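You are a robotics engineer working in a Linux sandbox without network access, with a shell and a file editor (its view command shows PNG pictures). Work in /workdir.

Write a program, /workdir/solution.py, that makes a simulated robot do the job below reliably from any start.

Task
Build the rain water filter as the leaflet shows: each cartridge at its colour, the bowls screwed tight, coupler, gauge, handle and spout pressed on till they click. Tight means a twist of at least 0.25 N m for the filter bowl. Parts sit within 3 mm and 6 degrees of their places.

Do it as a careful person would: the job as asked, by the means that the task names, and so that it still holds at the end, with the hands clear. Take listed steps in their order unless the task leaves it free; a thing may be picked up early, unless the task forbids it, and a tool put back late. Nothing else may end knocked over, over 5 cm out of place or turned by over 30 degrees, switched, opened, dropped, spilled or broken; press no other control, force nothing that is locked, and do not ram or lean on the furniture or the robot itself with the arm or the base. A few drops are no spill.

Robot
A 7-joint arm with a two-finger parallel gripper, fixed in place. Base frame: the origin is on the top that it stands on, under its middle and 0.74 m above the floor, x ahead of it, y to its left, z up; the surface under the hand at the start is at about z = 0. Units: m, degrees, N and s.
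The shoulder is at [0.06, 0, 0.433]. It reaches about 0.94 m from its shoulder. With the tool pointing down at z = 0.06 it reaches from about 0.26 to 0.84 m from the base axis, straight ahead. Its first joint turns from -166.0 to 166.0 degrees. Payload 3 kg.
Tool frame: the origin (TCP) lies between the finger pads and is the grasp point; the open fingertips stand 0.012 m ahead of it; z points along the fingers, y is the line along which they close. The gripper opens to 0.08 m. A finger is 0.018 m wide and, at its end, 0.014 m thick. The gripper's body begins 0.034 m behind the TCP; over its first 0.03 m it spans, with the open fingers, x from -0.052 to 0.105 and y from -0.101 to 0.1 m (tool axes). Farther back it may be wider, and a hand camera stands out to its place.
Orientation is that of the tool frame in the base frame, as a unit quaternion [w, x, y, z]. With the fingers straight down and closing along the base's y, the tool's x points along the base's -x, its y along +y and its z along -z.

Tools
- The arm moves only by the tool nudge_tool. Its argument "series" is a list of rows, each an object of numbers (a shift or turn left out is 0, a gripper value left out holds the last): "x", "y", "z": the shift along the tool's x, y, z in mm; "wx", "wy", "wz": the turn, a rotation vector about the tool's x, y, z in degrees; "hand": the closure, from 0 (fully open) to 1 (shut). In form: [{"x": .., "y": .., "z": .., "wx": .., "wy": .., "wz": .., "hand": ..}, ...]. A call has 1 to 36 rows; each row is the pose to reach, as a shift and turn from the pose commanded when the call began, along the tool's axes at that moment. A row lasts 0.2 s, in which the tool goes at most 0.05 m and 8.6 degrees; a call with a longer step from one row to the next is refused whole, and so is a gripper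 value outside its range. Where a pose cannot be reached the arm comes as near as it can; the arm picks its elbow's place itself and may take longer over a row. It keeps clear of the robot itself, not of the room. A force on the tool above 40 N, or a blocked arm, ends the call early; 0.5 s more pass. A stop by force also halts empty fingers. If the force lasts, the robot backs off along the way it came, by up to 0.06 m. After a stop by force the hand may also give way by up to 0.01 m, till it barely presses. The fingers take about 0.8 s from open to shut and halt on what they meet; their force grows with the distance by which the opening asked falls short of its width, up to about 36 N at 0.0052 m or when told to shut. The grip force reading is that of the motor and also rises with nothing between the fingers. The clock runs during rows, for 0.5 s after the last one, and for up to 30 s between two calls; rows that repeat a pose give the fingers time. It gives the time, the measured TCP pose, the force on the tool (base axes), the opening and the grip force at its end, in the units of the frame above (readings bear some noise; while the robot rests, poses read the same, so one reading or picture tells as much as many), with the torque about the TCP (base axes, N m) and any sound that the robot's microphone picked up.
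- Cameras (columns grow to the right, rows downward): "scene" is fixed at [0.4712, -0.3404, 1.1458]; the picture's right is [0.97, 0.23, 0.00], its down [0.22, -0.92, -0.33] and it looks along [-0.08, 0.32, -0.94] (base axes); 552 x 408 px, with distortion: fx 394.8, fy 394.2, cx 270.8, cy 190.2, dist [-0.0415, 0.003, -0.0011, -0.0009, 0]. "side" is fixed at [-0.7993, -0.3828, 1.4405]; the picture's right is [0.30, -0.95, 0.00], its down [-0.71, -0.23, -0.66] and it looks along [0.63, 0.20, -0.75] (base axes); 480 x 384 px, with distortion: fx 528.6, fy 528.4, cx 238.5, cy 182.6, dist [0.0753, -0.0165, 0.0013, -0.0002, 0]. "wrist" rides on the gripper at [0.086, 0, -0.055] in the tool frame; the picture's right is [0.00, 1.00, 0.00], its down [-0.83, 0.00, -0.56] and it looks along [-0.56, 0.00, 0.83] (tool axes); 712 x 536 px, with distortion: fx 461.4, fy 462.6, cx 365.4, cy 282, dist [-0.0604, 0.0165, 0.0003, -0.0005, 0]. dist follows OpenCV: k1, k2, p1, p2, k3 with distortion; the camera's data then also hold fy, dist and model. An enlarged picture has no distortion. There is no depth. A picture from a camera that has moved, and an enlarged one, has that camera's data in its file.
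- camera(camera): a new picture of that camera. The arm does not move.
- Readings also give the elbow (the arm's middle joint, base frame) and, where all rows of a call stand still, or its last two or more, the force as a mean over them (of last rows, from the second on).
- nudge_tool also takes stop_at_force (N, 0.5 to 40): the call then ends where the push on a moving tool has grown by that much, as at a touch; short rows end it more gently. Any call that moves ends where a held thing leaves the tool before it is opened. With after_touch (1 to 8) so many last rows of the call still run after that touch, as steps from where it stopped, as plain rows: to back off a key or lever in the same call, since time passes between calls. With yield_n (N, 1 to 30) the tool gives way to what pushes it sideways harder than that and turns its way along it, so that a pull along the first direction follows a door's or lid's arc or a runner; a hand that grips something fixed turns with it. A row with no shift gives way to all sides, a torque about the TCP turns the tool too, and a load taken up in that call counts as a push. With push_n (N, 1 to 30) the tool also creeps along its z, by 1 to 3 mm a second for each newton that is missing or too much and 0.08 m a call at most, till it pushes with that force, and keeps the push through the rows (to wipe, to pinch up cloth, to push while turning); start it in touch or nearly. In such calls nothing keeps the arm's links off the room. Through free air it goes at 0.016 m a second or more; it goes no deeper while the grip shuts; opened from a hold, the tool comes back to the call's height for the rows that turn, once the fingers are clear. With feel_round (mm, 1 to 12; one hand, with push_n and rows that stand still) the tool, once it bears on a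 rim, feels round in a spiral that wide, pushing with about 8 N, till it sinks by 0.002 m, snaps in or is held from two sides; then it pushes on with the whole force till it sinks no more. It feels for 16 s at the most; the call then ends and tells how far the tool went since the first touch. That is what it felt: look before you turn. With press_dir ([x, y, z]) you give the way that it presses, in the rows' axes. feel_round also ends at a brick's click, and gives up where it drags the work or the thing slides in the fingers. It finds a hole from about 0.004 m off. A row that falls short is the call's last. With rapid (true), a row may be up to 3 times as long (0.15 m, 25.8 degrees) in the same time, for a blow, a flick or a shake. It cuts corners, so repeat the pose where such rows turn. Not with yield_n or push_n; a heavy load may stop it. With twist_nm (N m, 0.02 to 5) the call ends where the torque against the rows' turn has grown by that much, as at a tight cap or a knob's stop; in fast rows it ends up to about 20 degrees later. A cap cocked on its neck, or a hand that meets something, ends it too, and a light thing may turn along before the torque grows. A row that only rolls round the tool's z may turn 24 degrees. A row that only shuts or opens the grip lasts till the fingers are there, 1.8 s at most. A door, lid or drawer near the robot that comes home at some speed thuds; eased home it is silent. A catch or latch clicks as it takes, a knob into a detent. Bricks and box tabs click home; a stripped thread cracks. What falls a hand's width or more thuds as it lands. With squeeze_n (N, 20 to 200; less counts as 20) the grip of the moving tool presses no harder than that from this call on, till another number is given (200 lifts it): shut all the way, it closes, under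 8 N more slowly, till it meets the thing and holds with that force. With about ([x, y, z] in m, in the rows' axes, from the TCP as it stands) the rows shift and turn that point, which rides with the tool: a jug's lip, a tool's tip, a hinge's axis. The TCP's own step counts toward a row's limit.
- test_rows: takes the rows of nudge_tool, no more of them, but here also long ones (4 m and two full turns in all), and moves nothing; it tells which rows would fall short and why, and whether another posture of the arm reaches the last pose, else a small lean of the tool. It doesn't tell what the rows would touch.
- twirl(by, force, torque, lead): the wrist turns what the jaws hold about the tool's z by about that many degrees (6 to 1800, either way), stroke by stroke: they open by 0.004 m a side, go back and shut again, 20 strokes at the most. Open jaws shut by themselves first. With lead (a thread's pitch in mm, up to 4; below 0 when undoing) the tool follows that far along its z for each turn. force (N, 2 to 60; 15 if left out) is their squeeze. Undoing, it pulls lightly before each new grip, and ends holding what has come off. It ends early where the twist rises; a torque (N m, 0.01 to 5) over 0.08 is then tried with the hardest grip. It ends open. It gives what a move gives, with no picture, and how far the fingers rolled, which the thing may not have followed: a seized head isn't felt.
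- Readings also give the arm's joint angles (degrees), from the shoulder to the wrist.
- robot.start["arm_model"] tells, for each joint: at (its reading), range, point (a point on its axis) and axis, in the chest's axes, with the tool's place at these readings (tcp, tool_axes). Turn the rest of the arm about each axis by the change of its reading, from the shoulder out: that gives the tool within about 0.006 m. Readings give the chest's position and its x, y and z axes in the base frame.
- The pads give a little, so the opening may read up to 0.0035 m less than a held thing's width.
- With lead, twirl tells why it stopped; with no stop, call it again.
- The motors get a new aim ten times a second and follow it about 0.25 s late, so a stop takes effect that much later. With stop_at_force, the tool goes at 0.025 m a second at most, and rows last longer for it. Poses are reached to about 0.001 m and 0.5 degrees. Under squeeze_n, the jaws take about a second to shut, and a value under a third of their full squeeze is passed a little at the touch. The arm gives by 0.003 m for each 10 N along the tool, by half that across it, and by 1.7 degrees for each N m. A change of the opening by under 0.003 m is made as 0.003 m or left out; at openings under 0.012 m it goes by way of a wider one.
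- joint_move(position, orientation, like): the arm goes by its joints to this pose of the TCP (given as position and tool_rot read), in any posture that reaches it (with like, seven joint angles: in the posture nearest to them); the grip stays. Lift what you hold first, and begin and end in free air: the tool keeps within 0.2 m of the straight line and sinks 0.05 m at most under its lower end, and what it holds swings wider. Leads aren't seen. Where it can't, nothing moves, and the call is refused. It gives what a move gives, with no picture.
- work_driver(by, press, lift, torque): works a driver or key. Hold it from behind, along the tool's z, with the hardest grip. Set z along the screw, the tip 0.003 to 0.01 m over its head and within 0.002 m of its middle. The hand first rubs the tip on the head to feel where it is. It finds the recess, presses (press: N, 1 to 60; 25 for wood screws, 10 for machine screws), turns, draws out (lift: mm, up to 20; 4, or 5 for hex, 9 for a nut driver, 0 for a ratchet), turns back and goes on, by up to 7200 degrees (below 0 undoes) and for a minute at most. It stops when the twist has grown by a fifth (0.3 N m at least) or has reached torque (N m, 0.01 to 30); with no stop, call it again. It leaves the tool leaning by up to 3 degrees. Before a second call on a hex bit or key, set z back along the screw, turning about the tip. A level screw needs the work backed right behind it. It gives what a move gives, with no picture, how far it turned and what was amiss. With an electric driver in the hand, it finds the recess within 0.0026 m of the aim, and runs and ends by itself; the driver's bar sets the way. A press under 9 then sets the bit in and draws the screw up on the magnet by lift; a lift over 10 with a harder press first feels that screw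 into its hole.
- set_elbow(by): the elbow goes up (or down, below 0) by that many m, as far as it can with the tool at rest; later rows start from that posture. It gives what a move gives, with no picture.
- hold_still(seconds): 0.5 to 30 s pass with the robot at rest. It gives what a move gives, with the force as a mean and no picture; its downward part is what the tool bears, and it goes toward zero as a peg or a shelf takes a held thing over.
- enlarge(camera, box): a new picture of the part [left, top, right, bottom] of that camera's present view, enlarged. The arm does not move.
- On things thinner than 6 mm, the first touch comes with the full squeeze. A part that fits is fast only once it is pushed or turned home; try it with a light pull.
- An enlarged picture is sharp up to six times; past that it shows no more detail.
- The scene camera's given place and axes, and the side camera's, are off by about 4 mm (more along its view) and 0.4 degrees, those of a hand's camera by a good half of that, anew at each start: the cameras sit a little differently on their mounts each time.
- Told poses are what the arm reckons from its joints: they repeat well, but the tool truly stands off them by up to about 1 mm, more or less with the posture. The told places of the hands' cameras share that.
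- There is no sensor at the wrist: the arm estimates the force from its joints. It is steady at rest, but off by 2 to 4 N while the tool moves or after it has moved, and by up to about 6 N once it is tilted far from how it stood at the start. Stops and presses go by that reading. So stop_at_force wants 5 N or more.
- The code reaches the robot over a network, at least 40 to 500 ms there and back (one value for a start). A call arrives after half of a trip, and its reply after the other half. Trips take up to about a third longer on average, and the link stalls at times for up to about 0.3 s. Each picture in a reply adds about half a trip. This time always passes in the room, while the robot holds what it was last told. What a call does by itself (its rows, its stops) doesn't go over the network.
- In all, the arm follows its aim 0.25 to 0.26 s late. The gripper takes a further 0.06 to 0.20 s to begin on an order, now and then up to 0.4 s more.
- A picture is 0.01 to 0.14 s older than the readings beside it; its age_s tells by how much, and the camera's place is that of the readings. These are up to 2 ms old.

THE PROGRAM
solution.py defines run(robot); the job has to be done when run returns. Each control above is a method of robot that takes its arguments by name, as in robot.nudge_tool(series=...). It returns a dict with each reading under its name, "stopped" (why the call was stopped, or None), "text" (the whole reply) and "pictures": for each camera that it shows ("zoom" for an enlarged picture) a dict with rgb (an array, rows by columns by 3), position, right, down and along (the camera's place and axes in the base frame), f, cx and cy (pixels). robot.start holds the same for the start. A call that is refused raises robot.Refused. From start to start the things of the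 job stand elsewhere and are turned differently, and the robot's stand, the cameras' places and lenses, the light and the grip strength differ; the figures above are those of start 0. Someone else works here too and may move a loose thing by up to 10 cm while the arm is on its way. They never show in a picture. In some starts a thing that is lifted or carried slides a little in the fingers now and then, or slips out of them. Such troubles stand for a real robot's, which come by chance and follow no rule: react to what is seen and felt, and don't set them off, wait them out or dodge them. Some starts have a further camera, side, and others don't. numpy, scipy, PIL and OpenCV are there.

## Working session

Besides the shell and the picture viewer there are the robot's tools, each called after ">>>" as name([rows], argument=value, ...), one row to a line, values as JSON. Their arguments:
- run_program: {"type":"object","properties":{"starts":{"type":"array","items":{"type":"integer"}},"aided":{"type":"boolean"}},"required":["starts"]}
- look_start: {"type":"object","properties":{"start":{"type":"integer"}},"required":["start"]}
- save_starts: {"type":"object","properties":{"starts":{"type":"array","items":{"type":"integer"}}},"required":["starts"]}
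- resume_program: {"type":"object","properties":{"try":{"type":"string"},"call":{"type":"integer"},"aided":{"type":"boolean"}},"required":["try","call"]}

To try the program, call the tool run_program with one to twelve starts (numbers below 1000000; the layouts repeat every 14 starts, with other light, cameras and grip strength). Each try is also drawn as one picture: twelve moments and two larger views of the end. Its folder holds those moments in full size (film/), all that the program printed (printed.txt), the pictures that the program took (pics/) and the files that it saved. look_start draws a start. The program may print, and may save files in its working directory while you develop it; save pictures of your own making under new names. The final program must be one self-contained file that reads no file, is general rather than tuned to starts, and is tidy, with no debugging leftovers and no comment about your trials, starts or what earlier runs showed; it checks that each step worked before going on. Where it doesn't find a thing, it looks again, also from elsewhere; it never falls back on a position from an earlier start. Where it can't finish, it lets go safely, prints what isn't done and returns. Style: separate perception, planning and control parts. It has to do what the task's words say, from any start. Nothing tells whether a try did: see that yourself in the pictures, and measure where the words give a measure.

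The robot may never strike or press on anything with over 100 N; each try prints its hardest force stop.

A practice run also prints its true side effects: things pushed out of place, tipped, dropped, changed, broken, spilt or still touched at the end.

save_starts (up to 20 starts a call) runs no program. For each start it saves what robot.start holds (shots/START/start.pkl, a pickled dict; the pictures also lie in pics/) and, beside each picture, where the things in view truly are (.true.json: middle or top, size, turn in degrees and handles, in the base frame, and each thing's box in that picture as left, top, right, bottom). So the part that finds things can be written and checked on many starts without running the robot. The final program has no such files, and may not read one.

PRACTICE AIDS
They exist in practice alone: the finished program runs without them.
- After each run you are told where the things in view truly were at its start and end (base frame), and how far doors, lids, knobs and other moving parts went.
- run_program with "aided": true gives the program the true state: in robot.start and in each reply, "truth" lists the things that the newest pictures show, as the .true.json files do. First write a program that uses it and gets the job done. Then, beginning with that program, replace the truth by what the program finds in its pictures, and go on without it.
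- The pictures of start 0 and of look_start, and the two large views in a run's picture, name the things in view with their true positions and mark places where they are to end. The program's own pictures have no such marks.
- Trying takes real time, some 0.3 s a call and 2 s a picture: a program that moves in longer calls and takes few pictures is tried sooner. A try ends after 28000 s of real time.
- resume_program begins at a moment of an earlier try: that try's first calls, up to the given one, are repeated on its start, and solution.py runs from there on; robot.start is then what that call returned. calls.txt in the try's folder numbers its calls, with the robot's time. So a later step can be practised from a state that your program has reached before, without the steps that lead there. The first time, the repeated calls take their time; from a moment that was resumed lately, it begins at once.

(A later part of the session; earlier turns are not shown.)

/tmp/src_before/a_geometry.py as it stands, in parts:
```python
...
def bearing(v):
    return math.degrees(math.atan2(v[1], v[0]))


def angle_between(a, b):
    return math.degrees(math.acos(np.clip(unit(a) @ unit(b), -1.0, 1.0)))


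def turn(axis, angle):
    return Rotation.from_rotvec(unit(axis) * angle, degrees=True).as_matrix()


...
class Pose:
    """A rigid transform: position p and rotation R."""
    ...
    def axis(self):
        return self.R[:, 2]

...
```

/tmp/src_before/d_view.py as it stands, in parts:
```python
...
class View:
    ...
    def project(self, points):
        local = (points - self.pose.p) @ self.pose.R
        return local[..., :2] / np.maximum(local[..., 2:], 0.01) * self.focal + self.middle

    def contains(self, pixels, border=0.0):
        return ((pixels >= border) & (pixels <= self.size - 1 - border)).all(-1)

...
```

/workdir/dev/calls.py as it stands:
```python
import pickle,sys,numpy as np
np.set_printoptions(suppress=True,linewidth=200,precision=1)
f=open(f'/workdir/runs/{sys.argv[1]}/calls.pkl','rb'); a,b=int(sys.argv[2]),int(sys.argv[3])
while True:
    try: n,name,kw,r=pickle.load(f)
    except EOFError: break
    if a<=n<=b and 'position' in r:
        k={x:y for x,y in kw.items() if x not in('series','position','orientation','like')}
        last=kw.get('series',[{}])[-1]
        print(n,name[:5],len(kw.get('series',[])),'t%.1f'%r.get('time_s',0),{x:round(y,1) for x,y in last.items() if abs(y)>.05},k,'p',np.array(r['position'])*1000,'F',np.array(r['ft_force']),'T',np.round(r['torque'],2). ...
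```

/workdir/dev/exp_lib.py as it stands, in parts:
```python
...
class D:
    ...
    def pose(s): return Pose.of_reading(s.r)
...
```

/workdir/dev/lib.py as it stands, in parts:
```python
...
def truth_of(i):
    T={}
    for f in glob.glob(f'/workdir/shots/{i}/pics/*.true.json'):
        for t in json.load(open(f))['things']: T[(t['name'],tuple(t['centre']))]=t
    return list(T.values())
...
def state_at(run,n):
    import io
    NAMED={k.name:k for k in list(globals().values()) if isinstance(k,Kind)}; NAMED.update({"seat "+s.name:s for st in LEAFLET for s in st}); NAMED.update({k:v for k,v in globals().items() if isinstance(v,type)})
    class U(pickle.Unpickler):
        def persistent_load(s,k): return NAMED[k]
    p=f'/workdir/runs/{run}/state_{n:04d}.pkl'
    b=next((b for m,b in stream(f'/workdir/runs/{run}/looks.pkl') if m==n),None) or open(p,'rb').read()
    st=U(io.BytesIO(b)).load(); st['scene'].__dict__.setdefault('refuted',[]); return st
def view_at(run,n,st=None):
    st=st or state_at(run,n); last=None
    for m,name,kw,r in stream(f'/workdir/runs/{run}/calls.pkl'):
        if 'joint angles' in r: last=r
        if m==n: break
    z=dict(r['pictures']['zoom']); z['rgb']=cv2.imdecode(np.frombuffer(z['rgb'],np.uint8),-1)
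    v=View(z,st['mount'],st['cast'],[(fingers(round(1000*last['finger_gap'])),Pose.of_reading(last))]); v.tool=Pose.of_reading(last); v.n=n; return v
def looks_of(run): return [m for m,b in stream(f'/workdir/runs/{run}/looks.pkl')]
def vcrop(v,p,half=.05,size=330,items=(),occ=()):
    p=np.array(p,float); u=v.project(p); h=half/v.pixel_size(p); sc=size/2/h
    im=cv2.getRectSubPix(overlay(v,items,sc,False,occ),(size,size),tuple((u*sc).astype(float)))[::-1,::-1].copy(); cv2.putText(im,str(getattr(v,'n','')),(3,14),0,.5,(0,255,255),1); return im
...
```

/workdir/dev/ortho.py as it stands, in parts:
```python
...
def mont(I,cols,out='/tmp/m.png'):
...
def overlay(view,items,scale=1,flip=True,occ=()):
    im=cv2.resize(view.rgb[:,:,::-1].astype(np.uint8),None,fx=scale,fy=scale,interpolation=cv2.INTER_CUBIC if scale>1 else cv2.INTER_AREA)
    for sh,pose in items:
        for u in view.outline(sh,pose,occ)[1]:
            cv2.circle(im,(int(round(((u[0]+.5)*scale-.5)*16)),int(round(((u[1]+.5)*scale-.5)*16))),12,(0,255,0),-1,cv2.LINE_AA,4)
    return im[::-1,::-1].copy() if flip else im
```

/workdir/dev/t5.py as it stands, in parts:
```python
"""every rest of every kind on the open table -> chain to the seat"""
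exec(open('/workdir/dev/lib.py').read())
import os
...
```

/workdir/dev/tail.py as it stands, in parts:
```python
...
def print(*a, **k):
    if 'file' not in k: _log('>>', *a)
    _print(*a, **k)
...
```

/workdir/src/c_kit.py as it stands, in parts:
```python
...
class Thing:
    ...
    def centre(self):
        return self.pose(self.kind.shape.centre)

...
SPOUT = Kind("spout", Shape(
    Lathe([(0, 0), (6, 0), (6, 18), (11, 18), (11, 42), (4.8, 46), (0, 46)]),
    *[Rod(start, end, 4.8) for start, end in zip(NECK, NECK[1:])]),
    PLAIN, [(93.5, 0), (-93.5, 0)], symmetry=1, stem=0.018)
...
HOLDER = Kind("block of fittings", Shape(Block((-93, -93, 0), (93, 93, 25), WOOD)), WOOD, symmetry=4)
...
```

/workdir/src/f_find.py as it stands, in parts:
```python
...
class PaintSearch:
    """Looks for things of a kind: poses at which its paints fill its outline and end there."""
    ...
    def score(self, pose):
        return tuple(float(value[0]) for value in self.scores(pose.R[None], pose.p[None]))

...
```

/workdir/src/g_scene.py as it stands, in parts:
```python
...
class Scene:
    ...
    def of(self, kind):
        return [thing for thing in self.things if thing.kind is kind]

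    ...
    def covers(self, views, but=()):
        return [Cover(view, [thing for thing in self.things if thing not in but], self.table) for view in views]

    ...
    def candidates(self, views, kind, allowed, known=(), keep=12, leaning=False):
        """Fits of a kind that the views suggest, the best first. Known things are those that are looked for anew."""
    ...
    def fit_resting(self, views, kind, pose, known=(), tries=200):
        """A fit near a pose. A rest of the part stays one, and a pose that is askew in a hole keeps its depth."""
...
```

View /workdir/runs/051_start141/film.png

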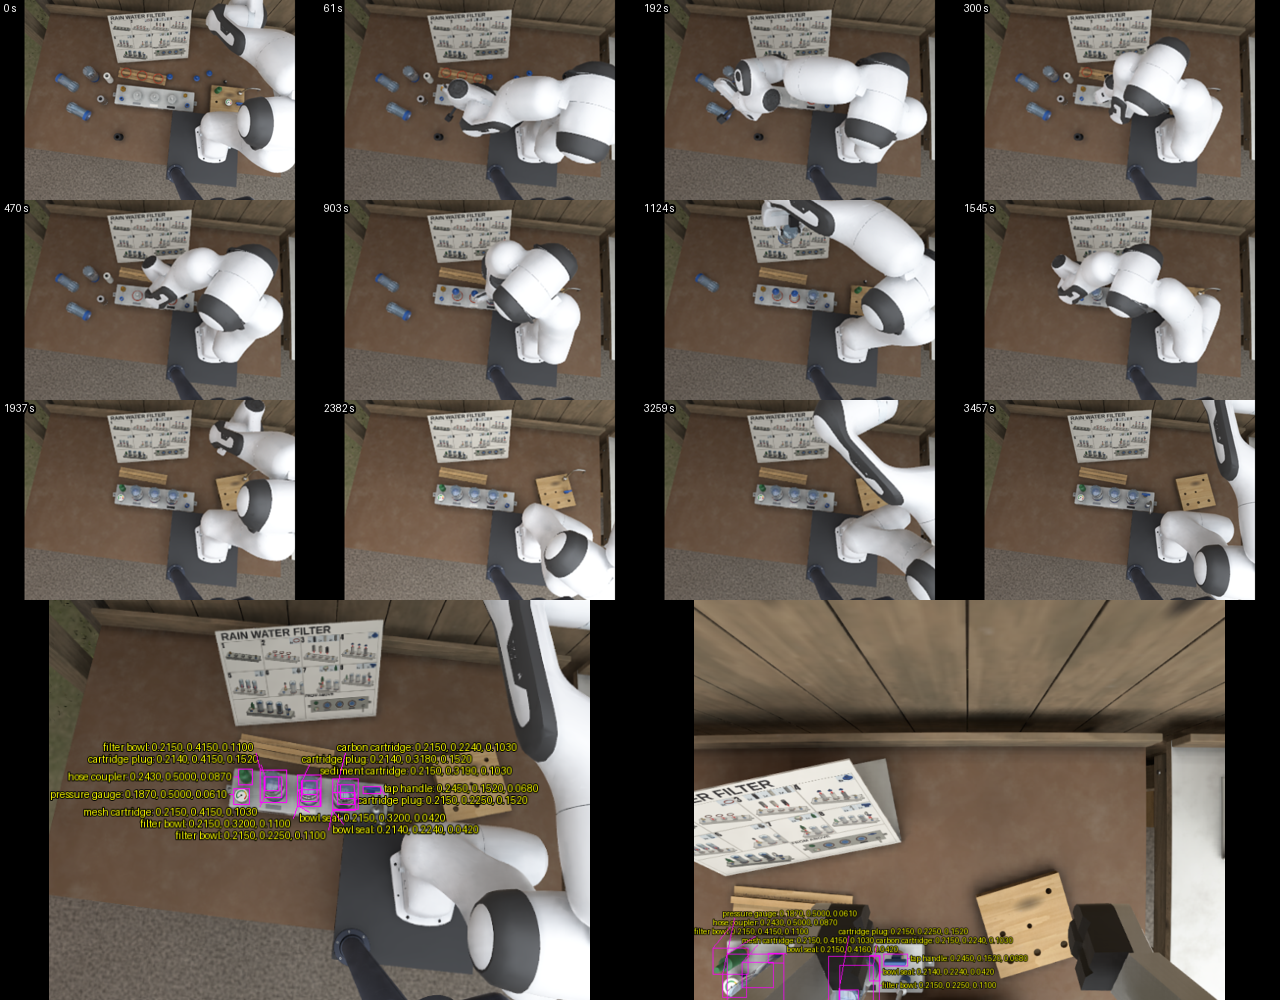

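```bash
cd /workdir && cat > /tmp/a.py <<'E'
exec(open('/workdir/dev/lib.py').read())
run='051_start141'
L=[n for n in looks_of(run) if 660<n<745]; print(L)
ims=[]
for n in L:
    st=state_at(run,n); v=view_at(run,n,st); H=st['scene'].of(HOLDER)[0]
    if v.contains(v.project(H.centre[None]))[0] and v.pose.axis@(H.centre-v.pose.p)>0 or n in (700,):
        im=cv2.resize(overlay(v,[H.body]+[t.body for t in st['scene'].of(SPOUT)],1,False),(480,361))[::-1,::-1].copy(); cv2.putText(im,str(n),(3,14),0,.5,(0,255,255),1); ims.append(im)
mont(ims[:9],3)
E
python /tmp/a.py; python dev/calls.py 051_start141 694 716 150
```

```text
[663, 668, 670, 678, 680, 695, 700, 708, 710, 719, 721, 735, 738, 740, 742, 744]
694 joint 0 t1625.2 {} {} p [278.  534.3 231.8] F [ 0.8  1.4 -0.4] T [0.03, 0.03, -0.24] gap 40.1  
696 nudge 1 t1656.5 {'hand': 0.8} {} p [278.3 534.3 231.5] F [ 0.6  1.4 -0.3] T [0.07, -0.01, -0.31] gap 19.1  
697 joint 0 t1659.8 {} {} p [459.2 167.2 217.2] F [ 0.8  0.9 -0.9] T [-0.12, 0.15, 0.0] gap 19.1  
698 joint 0 t1662.2 {} {} p [ 319.2 -144.3  235. ] F [ 1.4 -0.2 -0.6] T [-0.03, 0.23, -0.24] gap 19.1  
701 nudge 2 t1664.9 {'x': 0.3, 'z': -0.5, 'wy': 0.2, 'wz': -0.1} {'stop_at_force': 25.0} p [ 319.5 -144.   236. ] F [ 1.3  0.  -0.4] T [-0.1, 0.1, -0.22] gap 19.1  
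702 nudge 1 t1666.3 {'hand': 0.4} {} p [ 319.6 -144.   236. ] F [ 1.3  0.  -0.4] T [-0.1, 0.1, -0.22] gap 52.1  
703 joint 0 t1668.5 {} {} p [ 376.7 -337.8  229. ] F [0.9 0.8 0.6] T [-0.17, 0.05, -0.03] gap 52.1  
704 joint 0 t1670.0 {} {} p [ 291.  -371.8  198.4] F [ 0.7  1.8 -0.4] T [-0.05, 0.02, -0.18] gap 52.1  
705 joint 0 t1671.6 {} {} p [ 189.5 -324.   170.4] F [0.4 1.4 0.3] T [0.14, -0.06, -0.07] gap 52.1  
706 joint 0 t1673.7 {} {} p [234.  -90.7  91.6] F [0.1 0.7 0.9] T [-0.13, 0.17, 0.06] gap 52.1  
709 nudge 5 t1676.5 {'x': -0.3, 'y': -0.4, 'z': 19.0, 'wy': -0.1, 'wz': -0.2} {'stop_at_force': 11.0} p [234.  -90.3  72.5] F [0.5 0.8 1.7] T [0.05, 0.07, 0.0] gap 52.1  
711 nudge 7 t1679.4 {'x': -0.2, 'y': -0.1, 'z': 29.7, 'wy': -0.1, 'wz': 0.2} {'stop_at_force': 11.0} p [234.2 -89.5  42.7] F [0.2 1.7 0.9] T [-0.22, 0.01, -0.09] gap 52.1  
712 nudge 3 t1680.9 {'hand': 1.0} {'squeeze_n': 200.0} p [234.2 -89.6  42.7] F [0.3 1.6 1.2] T [-0.15, -0.04, -0.1] gap 38.9  
713 nudge 4 t1682.6 {'y': 0.6, 'z': -22.1, 'wx': 0.1, 'wy': 0.1, 'wz': -0.1} {'stop_at_force': 32.0} p [233.2 -90.6  65. ] F [1.4 1.8 0.7] T [-0.18, -0.02, -0.14] gap 38.9  
714 nudge 5 t1684.8 {'x': 0.4, 'y': -0.8, 'z': -27.8, 'wx': 0.1, 'wy': 0.1, 'wz': -0.1} {'stop_at_force': 25.0} p [234.2 -90.   92.6] F [ 0.6  2.3 -0.1] T [-0.17, 0.12, -0.12] gap 38.9  
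715 joint 0 t1687.6 {} {} p [608.5 -43.7 298.7] F [0.8 1.2 0. ] T [0.1, 0.08, -0.1] gap 38.9  
716 joint 0 t1689.9 {} {} p [504.  323.6 366.8] F [0.7 1.  0.3] T [0.12, 0.25, -0.12] gap 38.9  
```

View /tmp/m.png

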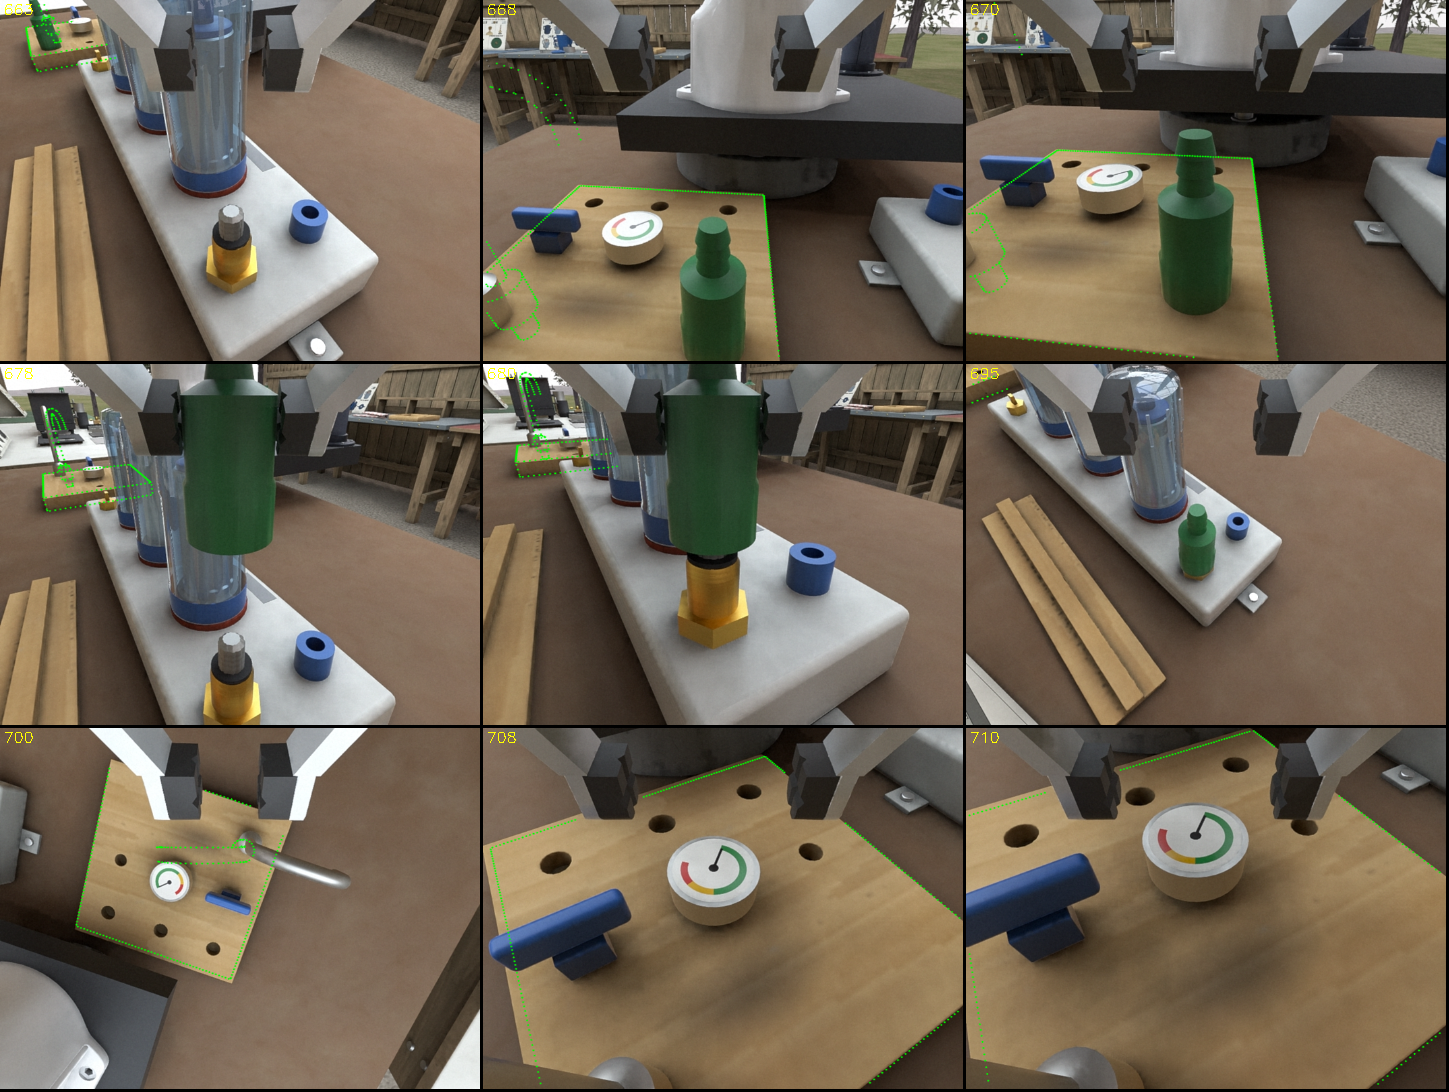

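```bash
cd /workdir && grep -n "spout" runs/051_*/log.txt | grep "study\|find_again" | awk -F'[:/]' '{print $2,$5}' | cut -c1-120 | awk 'c[$1]++<4'; sed -n 1,60p src/f_find.py | head -5; sed -n 95,187p src/f_find.py; grep -n "^SPOUT\|^HOLDER\|^GAUGE =" -A7 src/c_kit.py | head -50; grep -n "def fsurvey" -A14 dev/lib.py
```

```text
051_start140   41  148 study spout [ 121. -292.   85.] doubt True shade 0.00
051_start140   56  182 find_again spout [ 140.2 -265.    -1.8] d [ 2.3  6.4 -8.2] tilt 2
051_start140   56  182 study spout [ 119. -285.   76.] doubt False shade 0.00
051_start140  845 1767 find_again spout [ 140.9 -269.4   -1. ] d [ 0.7 -4.3  0.8] tilt 3
051_start141   37  166 study spout [ 285. -129.   86.] doubt True shade 0.00
051_start141   52  197 find_again spout [ 283.3 -145.4   -0.4] d [-12.9   8.3  -7.5] tilt 6
051_start141   52  197 study spout [ 280. -126.   80.] doubt False shade 0.00
051_start141  700 1621 find_again spout None
051_start142   68  210 study spout [ 177. -381.   85.] doubt True shade 0.00
051_start142   72  215 find_again spout [ 181.2 -354.     6.4] d [ 0.5  0.5 -0.2] tilt 0
051_start142   72  215 study spout [ 177. -381.   85.] doubt False shade 0.00
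051_start142 1033 2070 find_again spout [ 182.1 -352.1    6.3] d [ 0.9  2.  -0.1] tilt 0
051_start143   41  161 study spout [ 177. -385.   86.] doubt True shade 0.00
051_start143   52  190 find_again spout [ 186.2 -356.     3.4] d [-0.5  4.  -3.6] tilt 2
051_start143   52  190 study spout [ 172. -382.   81.] doubt False shade 0.00
051_start143  881 1781 find_again spout [ 188.2 -358.     2.6] d [ 2.  -2.  -0.7] tilt 2
051_start145   45  158 study spout [ 104. -356.   86.] doubt True shade 0.00
051_start145   55  189 find_again spout [ 123.  -332.7    4.2] d [ 1.1  2.9 -2.8] tilt 3
051_start145   55  189 study spout [ 102. -354.   81.] doubt False shade 0.00
051_start145  771 1646 find_again spout [ 124.1 -334.     7.3] d [ 1.1 -1.2  3.1] tilt 3
051_start146   41  164 study spout [  63. -335.   86.] doubt True shade 0.00
051_start146   59  204 find_again spout [  86.8 -317.5    5.6] d [ 1.7  1.6 -1.4] tilt 2
051_start146   59  204 study spout [  62. -334.   83.] doubt False shade 0.00
051_start146  856 1917 find_again spout [  87.6 -318.6    5.5] d [ 0.7 -1.1 -0.1] tilt 2
def colour_cast(views):
    """The light's tint: the one under which the most pixels are plain and the most are table."""
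    tints = np.concatenate([view.tints()[::3, ::3].reshape(-1, 2) for view in views])
    cell, low = np.array([0.01, 0.003]), np.array([-1.0, -0.3])
    counts = ndimage.gaussian_filter(np.histogram2d(*((tints - low) / cell).T, np.arange(201) - 0.5)[0], 1.5)
                row, column = np.unravel_index(score.argmax(), score.shape)
                best = (score.max(), Pose([*(np.array([column, row]) * self.CELL + self.CORNER), 0], turn(Z, yaw)))
        return best


class PaintSearch:
    """Looks for things of a kind: poses at which its paints fill its outline and end there."""

    def __init__(self, kind, covers, random):
        self.kind, self.covers, self.random = kind, covers, random
        points, normals, paints = kind.shape.surface(kind.shape.size / 24)
        rank = self.random.random(len(points)) * np.bincount(paints)[paints] ** 0.6
        some = np.argsort(rank)[:220]
        self.points, self.normals, self.paints = points[some], normals[some], paints[some]
        self.halo = 0.001 + 0.03 * kind.shape.size

    def scores(self, R, p):
        """A score up to 1 for each pose, and how many views' worth of evidence it rests on."""
        points = self.points @ R.transpose(0, 2, 1) + p[:, None]
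        normals = self.normals @ R.transpose(0, 2, 1)
        outward = circle(1.0, 0.35)[:, :2]
        sums = np.zeros((4, len(p)))
        for cover in self.covers:
            view = cover.view
            near = np.flatnonzero(view.contains(view.project(points[:, :8])).any(1))
            pixels, heights, sight = view.project(points[near]), points[near, :, 2], view.pose.p - p[near]
            area = np.maximum(np.einsum("hni,hi->hn", normals[near], sight), 0) + 1e-9
            shown, telling = cover.evidence(pixels, heights, self.paints)
            weight = telling * area / area.sum(1, keepdims=True)
            sums[:2, near] += [(weight * shown).sum(1), weight.sum(1)]
            rim = np.arange(len(near))[:, None], (pixels @ outward.T).argmax(1)
            halo = 1.5 + self.halo * view.focal[0] / np.linalg.norm(sight, axis=1)
            shown, telling = cover.evidence(pixels[rim] + halo[:, None, None] * outward, heights[rim], self.kind.paint)
            sums[2:, near] += [(telling * shown).mean(1), telling.mean(1)]
        return (sums[0] - sums[2] * (sums[1] + 0.1) / (sums[3] + 0.1)) / (sums[1] + 0.15), sums[1]

    def score(self, pose):
        return tuple(float(value[0]) for value in self.scores(pose.R[None], pose.p[None]))

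    def proposals(self, rests, level, allowed, count):
        """Resting poses that put some point of the thing on an unexplained pixel of its paint."""
        own = self.points[self.paints == self.kind.paint]
        found = [(np.zeros((0, 3, 3)), np.zeros((0, 3)))]
        for cover in self.covers:
            free = (cover.view.paints[self.kind.paint] > 150) & (cover.paints[self.kind.paint] == 0) & (cover.top < 1)
            free = cv2.morphologyEx(free.astype(np.uint8), cv2.MORPH_OPEN, np.ones((2, 2), np.uint8))
            pixels = np.argwhere(free)[:, ::-1].astype(float)
            pixels = pixels[allowed(cover.view.at_height(pixels, self.kind.shape.size / 4), self.kind.shape.size)]
            if len(pixels) == 0:
                continue
            pixels = self.random.choice(pixels, min(count // len(self.covers), 3 * len(pixels)))
            rest = self.random.integers(len(rests), size=len(pixels))
            yaws = Rotation.from_rotvec(np.outer(self.random.uniform(0, 2 * np.pi, len(pixels)), Z)).as_matrix()
            R = yaws @ np.array([pose.R for pose in rests])[rest]
            foot = np.array([pose.p[2] for pose in rests])[rest]
            arm = np.einsum("hij,hj->hi", R, self.random.choice(own, len(pixels)))
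            p = cover.view.at_height(pixels, foot + arm[:, 2]) - arm
            p = cover.view.at_height(pixels, level(p + R @ self.kind.shape.centre) + foot + arm[:, 2]) - arm
            keep = allowed(p + R @ self.kind.shape.centre, 0.0)
            found.append((R[keep], p[keep]))
        return joined(found)

    def polish(self, pose):
        """Slides and turns a pose on its top to the best score near it. One that leans may also tilt."""
        best, width, size, leans = -1.0, 0.3, self.kind.shape.size, self.kind.leans(pose)
        spread = [size / 2, size / 2, size / 3 if leans else 0.006 * (pose.p[2] > 0.012), 0.6 * leans, 0.6 * leans, 1.0]
        for _ in range(9 if leans else 5):
            moves = np.vstack([np.zeros(6), self.random.normal(size=(40, 6)) * width]) * spread
            turns = Rotation.from_rotvec(moves[:, 3:]).as_matrix()
            centre = pose(self.kind.shape.centre)
            R, p = turns @ pose.R, centre + turns @ (pose.p - centre) + moves[:, :3]
            scores = self.scores(R, p)[0]
            best, pose = scores.max(), Pose(p[scores.argmax()], R[scores.argmax()])
            width *= 0.75 if leans else 0.55
        return best, pose

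    def run(self, rests, allowed, level, seeds, keep, count=2400):
        """Distinct (score, pose) pairs, the best first. The seeds are poses that are likely anyway."""
        R, p = joined([self.proposals(rests, level, allowed, count), *[(pose.R[None], pose.p[None]) for pose in seeds]])
        if len(p) == 0:
            return []
        scores, centres = self.scores(R, p)[0], p + R @ self.kind.shape.centre
        found = []
        while len(found) < keep and scores.max() > 0.1:
            best = scores.argmax()
            found.append(self.polish(Pose(p[best], R[best])))
            near = np.linalg.norm(centres - centres[best], axis=1) < self.kind.shape.size
            alike = (R[:, :, 2] @ R[best][:, 2] > 0.85) & (self.kind.round | (R[:, :, 0] @ R[best][:, 0] > 0.7))
            scores[near] -= 0.1
            scores[near & alike] = -1.0
        return sorted(found, key=lambda pair: -pair[0])


96:SPOUT_SOCKET = tube(6.5, 12, 40, 62, BLUE, at_mm(SPOUT_PORT), (0,))
97-BLADE = Block((-172.5, -32.5, 51), (-163.5, -27.5, 64), BRASS, 0.7)
98-MANIFOLD = Kind("manifold", Shape(
99-    *BOSSES, *LABELS, INLET_PIPE, GAUGE_SOCKET, SPOUT_SOCKET, BLADE,
100-    unseen=[Block((-220, -55, 0), (220, 55, 39.7), rounding=4), Block((-242, -11, 0), (242, 11, 7)),
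101-            cylinder(15, 40, 50, BRASS, at_mm(INLET)), cylinder(11, 40, 52, BRASS, at_mm(TAP_STEM))]),
102-    PLAIN, symmetry=1)
103-
--
124:GAUGE = Kind("gauge", Shape(
125-    Lathe([(0, 23), (20, 23), (20, 38), (17.7, 38), (0, 38)]),
126-    Lathe([(0, 0), (5, 0), (5, 16), (9, 16), (9, 23), (0, 23)], BRASS)),
127-    PLAIN, [(0, 57), (0, 90), (0, 180), (0, 0)], symmetry=1, stem=0.016)
128-HANDLE = Kind("handle", Shape(
129-    Block((-23, -4.2, 16), (23, 4.2, 32), BLUE, 2.5), Block((-9.7, -7.8, 0), (9.7, 7.8, 16.2), BLUE, 0.7)),
130-    BLUE, [(0, 0), (103, 0), (180, 0), (0, 51)], symmetry=2, tipping=[(15, 0)])
131-NECK = [(0, 0, 44), (0, 0, 125), (0.8, 0, 132), (4, 0, 139.5), (11, 0, 147), (20, 0, 151.3), (30, 0, 152.3),
--
133:SPOUT = Kind("spout", Shape(
134-    Lathe([(0, 0), (6, 0), (6, 18), (11, 18), (11, 42), (4.8, 46), (0, 46)]),
135-    *[Rod(start, end, 4.8) for start, end in zip(NECK, NECK[1:])]),
136-    PLAIN, [(93.5, 0), (-93.5, 0)], symmetry=1, stem=0.018)
137-
138-PARTS = {BOWL: 3, SEAL: 3, COUPLER: 1, PLUG: 3, CARTRIDGE: 3, GAUGE: 1, HANDLE: 1, SPOUT: 1, STRAINER: 1}
139-# Where the fingers may pinch a part: the ends of the line between the pads, the width there,
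140-# the turns about z of the closing direction (0 is along y), and a cost.
--
159:HOLDER_TOP, HOLDER_PITCH = 0.025, 0.062
160:HOLDER = Kind("block of fittings", Shape(Block((-93, -93, 0), (93, 93, 25), WOOD)), WOOD, symmetry=4)
161-RACK_TOP = 0.016
162-RACK = Kind("rack", Shape(Block((-140, -29, 0), (140, 29, 7), WOOD), Block((-141, -8, 7), (141, 8, 16), WOOD)),
163-            WOOD, symmetry=2)
164-BOARD = Kind("leaflet", Shape(
165-    Leaning(Block((-210, -2, 0), (210, 0, 300)), Pose((0, 0.097, 0.001), turn(X, 30))),
166-    unseen=[Block((-210, -97, 0), (210, 95, 2)),
167-            Leaning(Block((-128, -12, 0), (128, 0, 262)), Pose((0, -0.075, 0), turn(X, -5)))]),
112:def fsurvey(run):
113-    N=fpics(run); views=[fview(run,n) for n in N[:7]]; cast=colour_cast(views); S=Scene()
114-    for v in views: v.adjust(Pose(),cast)
115-    S.find_furniture(views); near=[fview(run,n,None,cast) for n in N[7:14]]; mount=S.calibrate(near,views); S.find_parts(views+near)
116-    return S,mount,cast,views+near
```

```bash
cd /workdir && cat src/e_fit.py | sed -n 1,137p; sed -n 1,115p src/d_view.py
```

```text
class Fit:
    """A fitted pose and the share of its edges that the pictures bear out."""

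    def __init__(self, pose, support):
        self.pose, self.support = pose, support


class Sighting:
    """How far the edges in a view lie from those of a shape at some pose (metres, at the shape)."""

    FAINT = 0.02  # edge strength that counts half

    def __init__(self, view, shape, pose, screens, window):
        self.points, pixels, normals = view.outline(shape, pose, screens)
        scale = view.pixel_size(pose(shape.centre))
        sigma = max(window / scale, 0.8)
        reach = int(2.5 * sigma) + 2
        profile = view.edge_profiles(pixels, normals, reach)
        middle = profile[:, 1:-1]
        peak = (middle >= profile[:, :-2]) & (middle > profile[:, 2:])
        merit = peak * middle / (middle + 3 * self.FAINT) * np.exp(-0.5 * (np.arange(1 - reach, reach) / sigma) ** 2)
        rows, pick = np.arange(len(pixels)), merit.argmax(1) + 1
        before, top, after = (profile[rows, pick + k] for k in (-1, 0, 1))
        fraction = np.clip(0.5 * (after - before) / np.maximum(2 * top - before - after, 1e-6), -0.5, 0.5)
        self.miss, self.sigma = (pick - reach + fraction) * scale, sigma * scale
        self.strength = (merit.max(1) > 0) * top ** 2 / (top ** 2 + self.FAINT ** 2)
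        self.slope = np.column_stack([((view.project(self.points + 1e-4 * way) - pixels) * normals).sum(1)
                                      for way in np.eye(3)]) * scale / 1e-4

    def jacobian(self, frame):
        """How the edges move for shifts along, and turns about, the axes of a frame."""
        return np.hstack([self.slope @ frame.R, np.cross(self.points - frame.p, self.slope) @ frame.R])

    def trust(self, moved):
        return self.strength * np.exp(-0.5 * ((self.miss - moved) / self.sigma) ** 2)


def doubt(shifts, turns):
    """Six spreads, from those of three shifts and of three turns in degrees. Zero holds one fast."""
    return np.concatenate([np.broadcast_to(shifts, 3), np.radians(np.broadcast_to(turns, 3))]) + 1e-9


def best_step(sightings, jacobians, offset, spread):
    """The robust least-squares step that meets the edges, for an offset that has a known spread."""
    step = np.zeros(len(offset))
    for _ in range(4):
        information, pull = np.eye(len(offset)), -offset / spread
        for sighting, jacobian in zip(sightings, jacobians):
            share = min(1.0, 60 / max(len(jacobian), 1))
            weight = sighting.trust(jacobian @ step) * share / (0.6 * sighting.sigma) ** 2
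            scaled = jacobian * spread
            information += scaled.T @ (scaled * weight[:, None])
            pull += scaled.T @ (sighting.miss * weight)
        step = np.linalg.solve(information, pull) * spread
    return step


def moved(pose, frame, offset):
    """A pose after three shifts along, and three turns (radians) about, the axes of a frame."""
    return pose.turned(Rotation.from_rotvec(frame.R @ offset[3:]).as_matrix(), frame.p).shifted(frame.R @ offset[:3])


class EdgeFitter:
    """Moves a shape till its edges lie on those of some views.

    The spread is the doubt of the first guess, in a frame: by default the base's axes at the shape's middle.
    The screens are (shape, pose) pairs that may hide it; with less than a share of it seen, its support drops.
    """

    def __init__(self, views, shape, guess, spread, frame=None, screens=(), least_seen=0.6):
        self.shape, self.guess, self.spread, self.screens, self.least_seen = shape, guess, spread, screens, least_seen
        self.frame = frame or Pose(guess(shape.centre))
        self.views = [view for view in views if view.contains(view.project(guess(shape.corners))).any()
                      or view.contains(view.project(guess(shape.centre)))]

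    def search(self, tries):
        """The offset, within the spread, at which the most edges are met: a shrinking random search."""
        random = np.random.default_rng(0)
        best, width = np.zeros(6), 1.6 * self.spread
        for blur in (0.0012, 0.0008, 0.0005):
            pose = moved(self.guess, self.frame, best)
            offsets = np.vstack([np.zeros(6), random.uniform(-1.3, 1.3, (tries, 6)) * width])
            turns = Rotation.from_rotvec(offsets[:, 3:] @ self.frame.R.T).as_matrix()
            pivot, pivots = self.frame(best[:3]), self.frame(best[:3] + offsets[:, None, :3])
            score = -0.006 * (((best + offsets) / self.spread) ** 2)[:, self.spread > 1e-8].sum(1)
            for view in self.views:
                points, _, normals = view.outline(self.shape, pose, self.screens)
                if len(points) < 8:
                    continue
                some = random.permutation(len(points))[:250]
                shifted = (points[some] - pivot) @ turns.transpose(0, 2, 1) + pivots
                strength = view.edge_strength(view.project(shifted), normals[some], blur / view.pixel_size(pose.p))
                score += (strength / (strength + Sighting.FAINT)).mean(1) / len(self.views)
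            best, width = best + offsets[score.argmax()], width * 0.33
        return best

    def refine(self, offset, windows=(0.0008, 0.0005, 0.0003, 0.0002)):
        for window in windows:
            pose = moved(self.guess, self.frame, offset)
            sightings = [Sighting(view, self.shape, pose, self.screens, window) for view in self.views]
            count = sum(len(sighting.miss) for sighting in sightings)
            if count < 12:
                return Fit(pose, 0.0)
            jacobians = [sighting.jacobian(Pose(self.frame(offset[:3]), self.frame.R)) for sighting in sightings]
            step = best_step(sightings, jacobians, offset, self.spread)
            offset = offset + step
        met = sum(sighting.trust(jacobian @ step).sum() for sighting, jacobian in zip(sightings, jacobians))
        unscreened = sum(len(view.outline(self.shape, pose)[0]) for view in self.views) if self.screens else 0
        return Fit(moved(self.guess, self.frame, offset), met / (max(count, self.least_seen * unscreened) + 6))

    def run(self, tries=1500):
        """The better of a fit from the guess and one from a search about it."""
        fits = [self.refine(np.zeros(6))] + ([self.refine(self.search(tries))] if tries else [])
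        return max(fits, key=lambda fit: fit.support)


def fit_mount(views, things, spread):
    """Corrects the views' cameras alike, together with some things that stand level; returns the correction."""
    spread = np.concatenate([spread] + [doubt((0.005, 0.005, 0), (0, 0, 2))] * len(things))
    offset, cameras, guesses = np.zeros(len(spread)), [view.pose for view in views], [thing.pose for thing in things]
    for window in (0.004, 0.003, 0.002, 0.0015, 0.001, 0.0007, 0.0005, 0.0003, 0.0002):
        sightings, jacobians = [], []
        for view, (index, thing) in itertools.product(views, enumerate(things, 1)):
            screens = [other.body for other in things if other is not thing]
            sightings.append(Sighting(view, *thing.body, screens, window))
            jacobians.append(np.zeros((len(sightings[-1].miss), len(spread))))
            jacobians[-1][:, :6] = -sightings[-1].jacobian(view.pose)
            jacobians[-1][:, 6 * index:6 * index + 6] = sightings[-1].jacobian(Pose(thing.pose.p))
        offset += best_step(sightings, jacobians, offset, spread)
        correction = moved(Pose(), Pose(), offset[:6])
        for view, camera in zip(views, cameras):
            view.pose = camera @ correction
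        for thing, guess, own in zip(things, guesses, offset[6:].reshape(-1, 6)):
            thing.pose = moved(guess, Pose(guess.p), own)
    return correction


# ======================================================================================
# Perception: pictures, finding things by their colours and fitting them to their edges
# ======================================================================================

class View:
    """An undistorted picture with its camera. The mount corrects the camera's told place."""

    # How warm (red against blue) and how green each paint looks under neutral light.
    TINTS = {PLAIN: (0.02, 0.0), GLASS: (-0.24, 0.0), BLUE: (-0.85, -0.06), GREEN: (-0.2, 0.3), RED: (0.85, -0.2),
             BRASS: (1.05, 0.2), WOOD: (0.56, 0.06), TABLE: (0.42, -0.01)}

    def __init__(self, picture, mount=None, cast=(0.05, -0.005), hand=()):
        self.rgb = np.asarray(picture["rgb"], np.uint8)
        axes = np.column_stack([picture["right"], picture["down"], picture["along"]])
        self.told = Pose(picture["position"], Rotation.from_matrix(axes).as_matrix())
        self.focal = np.array([picture["f"], picture.get("fy", picture["f"])])
        self.middle = np.array([picture["cx"], picture["cy"]])
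        self.size = np.array(self.rgb.shape[1::-1])
        self.hand = list(hand)  # (shape, pose) of the fingers
        self.adjust(mount or Pose(), cast)

    def adjust(self, mount, cast):
        self.pose, self.cast = self.told @ mount, np.array(cast)
        self._paints, self._gradients = None, {}

    def project(self, points):
        local = (points - self.pose.p) @ self.pose.R
        return local[..., :2] / np.maximum(local[..., 2:], 0.01) * self.focal + self.middle

    def contains(self, pixels, border=0.0):
        return ((pixels >= border) & (pixels <= self.size - 1 - border)).all(-1)

    def rays(self, pixels):
        return np.column_stack([(pixels - self.middle) / self.focal, np.ones(len(pixels))]) @ self.pose.R.T

    def at_height(self, pixels, z):
        """Where the rays of these pixels meet a level plane."""
        rays = self.rays(pixels)
        return self.pose.p + rays * ((z - self.pose.p[2]) / np.minimum(rays[:, 2], -1e-3))[:, None]

    def pixel_size(self, point):
        return np.linalg.norm(point - self.pose.p) / self.focal[0]

    def cells(self, pixels):
        """Rows and columns of pixels, and which of them lie in the picture."""
        column, row = np.moveaxis(np.clip(pixels + 0.5, 0, self.size - 1).astype(np.int32), -1, 0)
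        return row, column, self.contains(pixels)

    def tints(self):
        red, green, blue = np.moveaxis(np.log(cv2.GaussianBlur(self.rgb.astype(np.float32), (0, 0), 0.7) + 8), -1, 0)
        return np.dstack([red - blue, green - (red + blue) / 2])

    @property
    def paints(self):
        """For each paint, how likely it is at each pixel (0 to 255)."""
        if self._paints is None:
            warm, green = np.moveaxis(self.tints() - self.cast.astype(np.float32), -1, 0)
            fit = np.array([-((warm - w) / 0.14) ** 2 - ((green - g) / 0.045) ** 2
                            for w, g in map(self.TINTS.get, range(len(self.TINTS)))])
            odds = np.exp(fit - fit.max(0))
            self._paints = (255 * odds / odds.sum(0)).astype(np.uint8)
        return self._paints

    def visible(self, points, screens=()):
        """Which points are in the picture and not behind the fingers or another (shape, pose)."""
        seen = self.contains(self.project(points), 4)
        for shape, pose in [*self.hand, *screens]:
            back = pose.inverse()
            seen[seen] = ~shape.hides(back(points[seen]), back(self.pose.p), 0.001)
        return seen

    def outline(self, shape, pose, screens=()):
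        """The edge points of a shape that this view shows, their pixels, and their normals in the picture."""
        eye, scale = pose.inverse()(self.pose.p), self.pixel_size(pose(shape.centre))
        points, tangents = shape.edges(eye, max(5 * scale, min(shape.size / 40, 0.002)))
        keep = self.visible(pose(points), screens)
        keep[keep] = ~shape.hides(points[keep], eye)
        points, tangents = pose(points[keep]), tangents[keep] @ pose.R.T
        pixels = self.project(points)
        along = self.project(points + scale * tangents) - pixels
        keep = np.linalg.norm(along, axis=1) > 0.15
        return points[keep], pixels[keep], unit(along[keep])[:, ::-1] * [1, -1]

    def tone(self):
        return np.sqrt(cv2.GaussianBlur(self.rgb.astype(np.float32), (0, 0), 0.7) / 255 + 0.02)

    def edge_profiles(self, pixels, normals, reach):
        """Edge strength across each edge point, for offsets from -reach to reach pixels."""
        if len(pixels) == 0:
            return np.zeros((0, 2 * reach + 1))
        offsets = np.arange(-reach - 1, reach + 2)
        line = pixels[:, None] + offsets[:, None] * normals[:, None]
        tangents = normals[:, None, ::-1] * [1, -1]
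        tone = sum(cv2.remap(self.tone, (line + side * tangents).astype(np.float32), None,
                             cv2.INTER_LINEAR, borderMode=cv2.BORDER_REPLICATE) for side in (-1.5, 0, 1.5)) / 3
        step = tone[:, 2:] - tone[:, :-2]
        grey = step.mean(-1, keepdims=True)
        return np.sqrt(grey[..., 0] ** 2 + 2 * ((step - grey) ** 2).sum(-1))

    def edge_strength(self, pixels, normals, blur):
        """Strength of edges with the given normals within about blur pixels of the pixels (h, n, 2)."""
        blur = max(round(blur * 2) / 2, 0.5)
        if blur not in self._gradients:
            self._gradients = dict(list(self._gradients.items())[-2:])
            dx, dy = (cv2.Sobel(self.tone, cv2.CV_32F, *order) / 4 for order in ((1, 0), (0, 1)))
            dx, dy = (1.4 * d - 0.85 * d.mean(-1, keepdims=True) for d in (dx, dy))
            tensor = np.dstack([(dx * dx - dy * dy).sum(-1), 2 * (dx * dy).sum(-1)])
            tensor /= np.sqrt(np.linalg.norm(tensor, axis=-1, keepdims=True)) + 0.01
            self._gradients[blur] = cv2.GaussianBlur(tensor, (0, 0), blur) * np.sqrt(max(blur, 1))
        tensor = cv2.remap(self._gradients[blur], pixels.astype(np.float32), None, cv2.INTER_LINEAR)
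        nx, ny = normals.T
        return np.maximum(tensor[..., 0] * (nx * nx - ny * ny) + tensor[..., 1] * 2 * nx * ny, 0)
```

```bash
cd /workdir && cat > /tmp/a.py <<'E'
exec(open('/workdir/dev/lib.py').read())
run='051_start141'
L=[n for n in looks_of(run) if n<56]; print(L)
st=state_at(run,L[-1]); S=st['scene']; H=S.of(HOLDER)[0]; V=[view_at(run,n,st) for n in L]
print('holder',H.pose.p,bearing(H.pose.R[:,0]))
true=Pose((0.296,-0.152,0.007),turn(Z,-90)); wrong=S.of(SPOUT)[0].pose; print(wrong.p,bearing(wrong.R[:,0]))
ims=[]
for v in V:
    if v.contains(v.project(true(SPOUT.shape.centre)[None]))[0]:
        a=S.fit_resting([v],SPOUT,true,S.of(SPOUT)); b=S.fit_resting([v],SPOUT,wrong,S.of(SPOUT)); s=PaintSearch(SPOUT,S.covers([v],S.of(SPOUT)),S.random)
        print(v.n,'true %.2f paint %.2f  wrong %.2f paint %.2f'%(a.support,s.score(a.pose)[0],b.support,s.score(b.pose)[0]))
        ims.append(vcrop(v,true(SPOUT.shape.centre),half=.12,size=300,items=[(SPOUT.shape,wrong)]))
ims.append(vcrop(view_at(run,700),true(SPOUT.shape.centre),half=.12,size=300,items=[(SPOUT.shape,true)]))
mont(ims[:15],5)
sv=[v for v in V if v.n<=37]; S.things=[t for t in S.things if t.kind is not SPOUT]
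t=time.time()
for f in S.candidates(sv,SPOUT,S.on_table): print('%.2f'%f.support,(f.pose.p*1000).round(),round(bearing(f.pose.R[:,0])),round(angle_between(f.pose.axis,Z)))
print(time.time()-t,'true',S.fit_resting(sv,SPOUT,true).support, PaintSearch(SPOUT,S.covers(sv),S.random).score(true))
v=view_at(run,700); print('700',S.fit_resting([v],SPOUT,true).support, PaintSearch(SPOUT,S.covers([v]),S.random).score(true))
E
python /tmp/a.py
```

```text
[5, 8, 10, 12, 14, 16, 18, 23, 25, 27, 29, 31, 35, 37, 42, 44, 46, 48, 52]
holder [ 0.2362 -0.088  -0.    ] 89.89669549508399
[ 0.2962 -0.1537  0.007 ] 113.50796878028248
12 true 0.61 paint 0.18  wrong 0.43 paint 0.20
14 true 0.53 paint 0.33  wrong 0.41 paint 0.22
16 true 0.68 paint 0.56  wrong 0.48 paint 0.37
18 true 0.57 paint 0.38  wrong 0.54 paint 0.13
35 true 0.33 paint 0.37  wrong 0.28 paint 0.11
37 true 0.45 paint 0.05  wrong 0.40 paint 0.16
52 true 0.35 paint -0.35  wrong 0.29 paint 0.00
0.46 [ 296. -155.    6.] -90 0
0.39 [ 296. -154.    7.] 114 0
1.8308377265930176 true 0.4713699870481568 (0.3377342442939951, 5.729094222629486)
700 0.5059344119377365 (0.3045497670508087, 0.9190750636506947)
```

View /tmp/m.png

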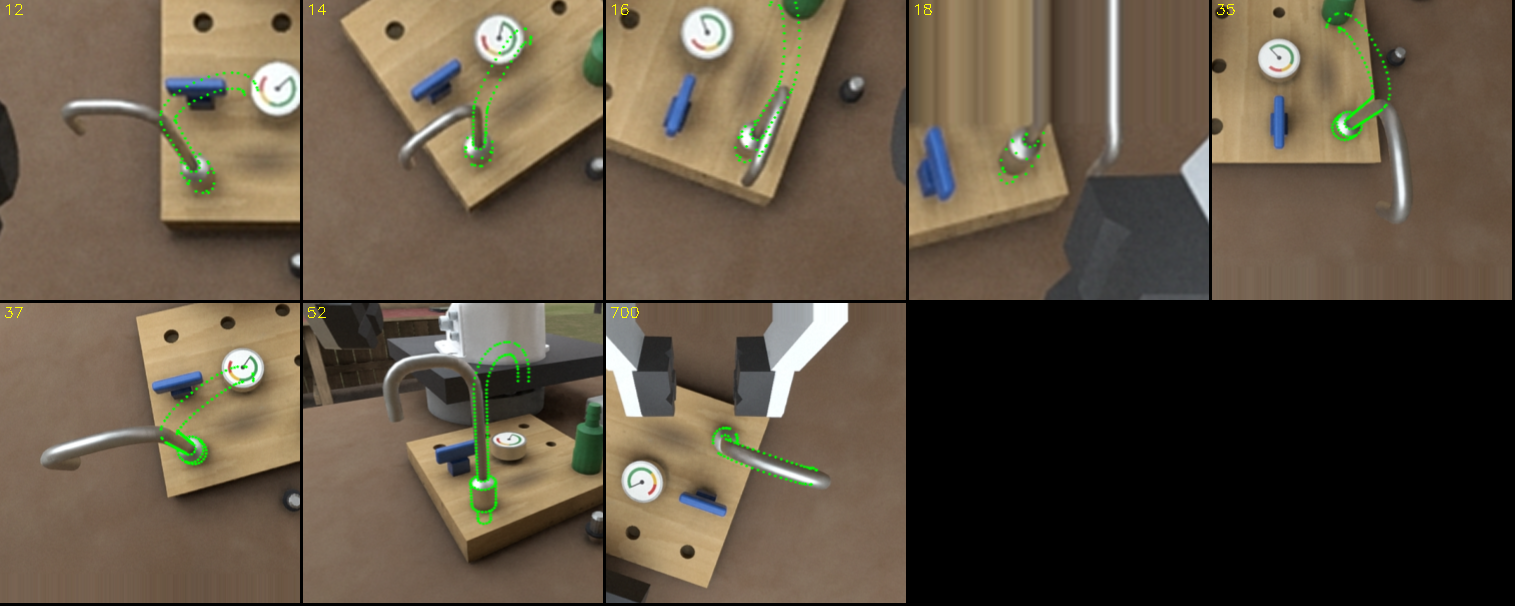

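```bash
cd /workdir && cat > /tmp/a.py <<'E'
exec(open('/workdir/dev/lib.py').read())
for i in range(13):
    print(i,[(t['tilt'],t['yaw'],t['centre']) for t in truth_of(i) if 'spout' in t['name']][:1],end='; ')
print()
run='051_start141'
L=[n for n in looks_of(run) if n<56]
st=state_at(run,L[-1]); S=st['scene']; V=[view_at(run,n,st) for n in L]; K=S.of(SPOUT)
for name,vs in (('survey',[v for v in V if v.n<=37]),('52',V[-1:]),('700',[view_at(run,700)])):
    t=time.time(); R=[]
    for yaw in range(0,360,10):
        f=S.fit_resting(vs,SPOUT,Pose((0.2962,-0.1537,0.007),turn(Z,yaw)@turn(Y,2.5)),K); R.append(f)
    R.sort(key=lambda f:-f.support)
    print(name,'%.1fs'%(time.time()-t),[(round(f.support,2),round(bearing(f.pose.R[:,0])),round(angle_between(f.pose.axis,Z),1),round(bearing(f.pose.axis))) for f in R[:5]], 'median %.2f'%R[18].support)
E
python /tmp/a.py
```

```text
0 []; 1 []; 2 []; 3 []; 4 []; 5 [(2, -42.0, [0.103, -0.357, 0.085])]; 6 []; 7 []; 8 []; 9 []; 10 []; 11 []; 12 []; 
survey 13.2s [(np.float64(0.63), -90, 2.2, -92), (np.float64(0.55), -85, 3.0, -104), (np.float64(0.55), -99, 2.1, -87), (np.float64(0.52), -106, 1.9, -72), (np.float64(0.49), 110, 1.6, -73)] median 0.47
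52 2.3s [(np.float64(0.72), -100, 2.4, -103), (np.float64(0.69), -106, 2.6, -86), (np.float64(0.68), -93, 2.5, -122), (np.float64(0.66), -118, 3.1, -71), (np.float64(0.63), 160, 2.5, -95)] median 0.57
700 2.1s [(np.float64(0.67), -90, 3.5, -86), (np.float64(0.47), -83, 4.5, -90), (np.float64(0.44), -22, 4.2, 5), (np.float64(0.44), -100, 2.8, -79), (np.float64(0.44), -76, 5.2, -93)] median 0.34
```

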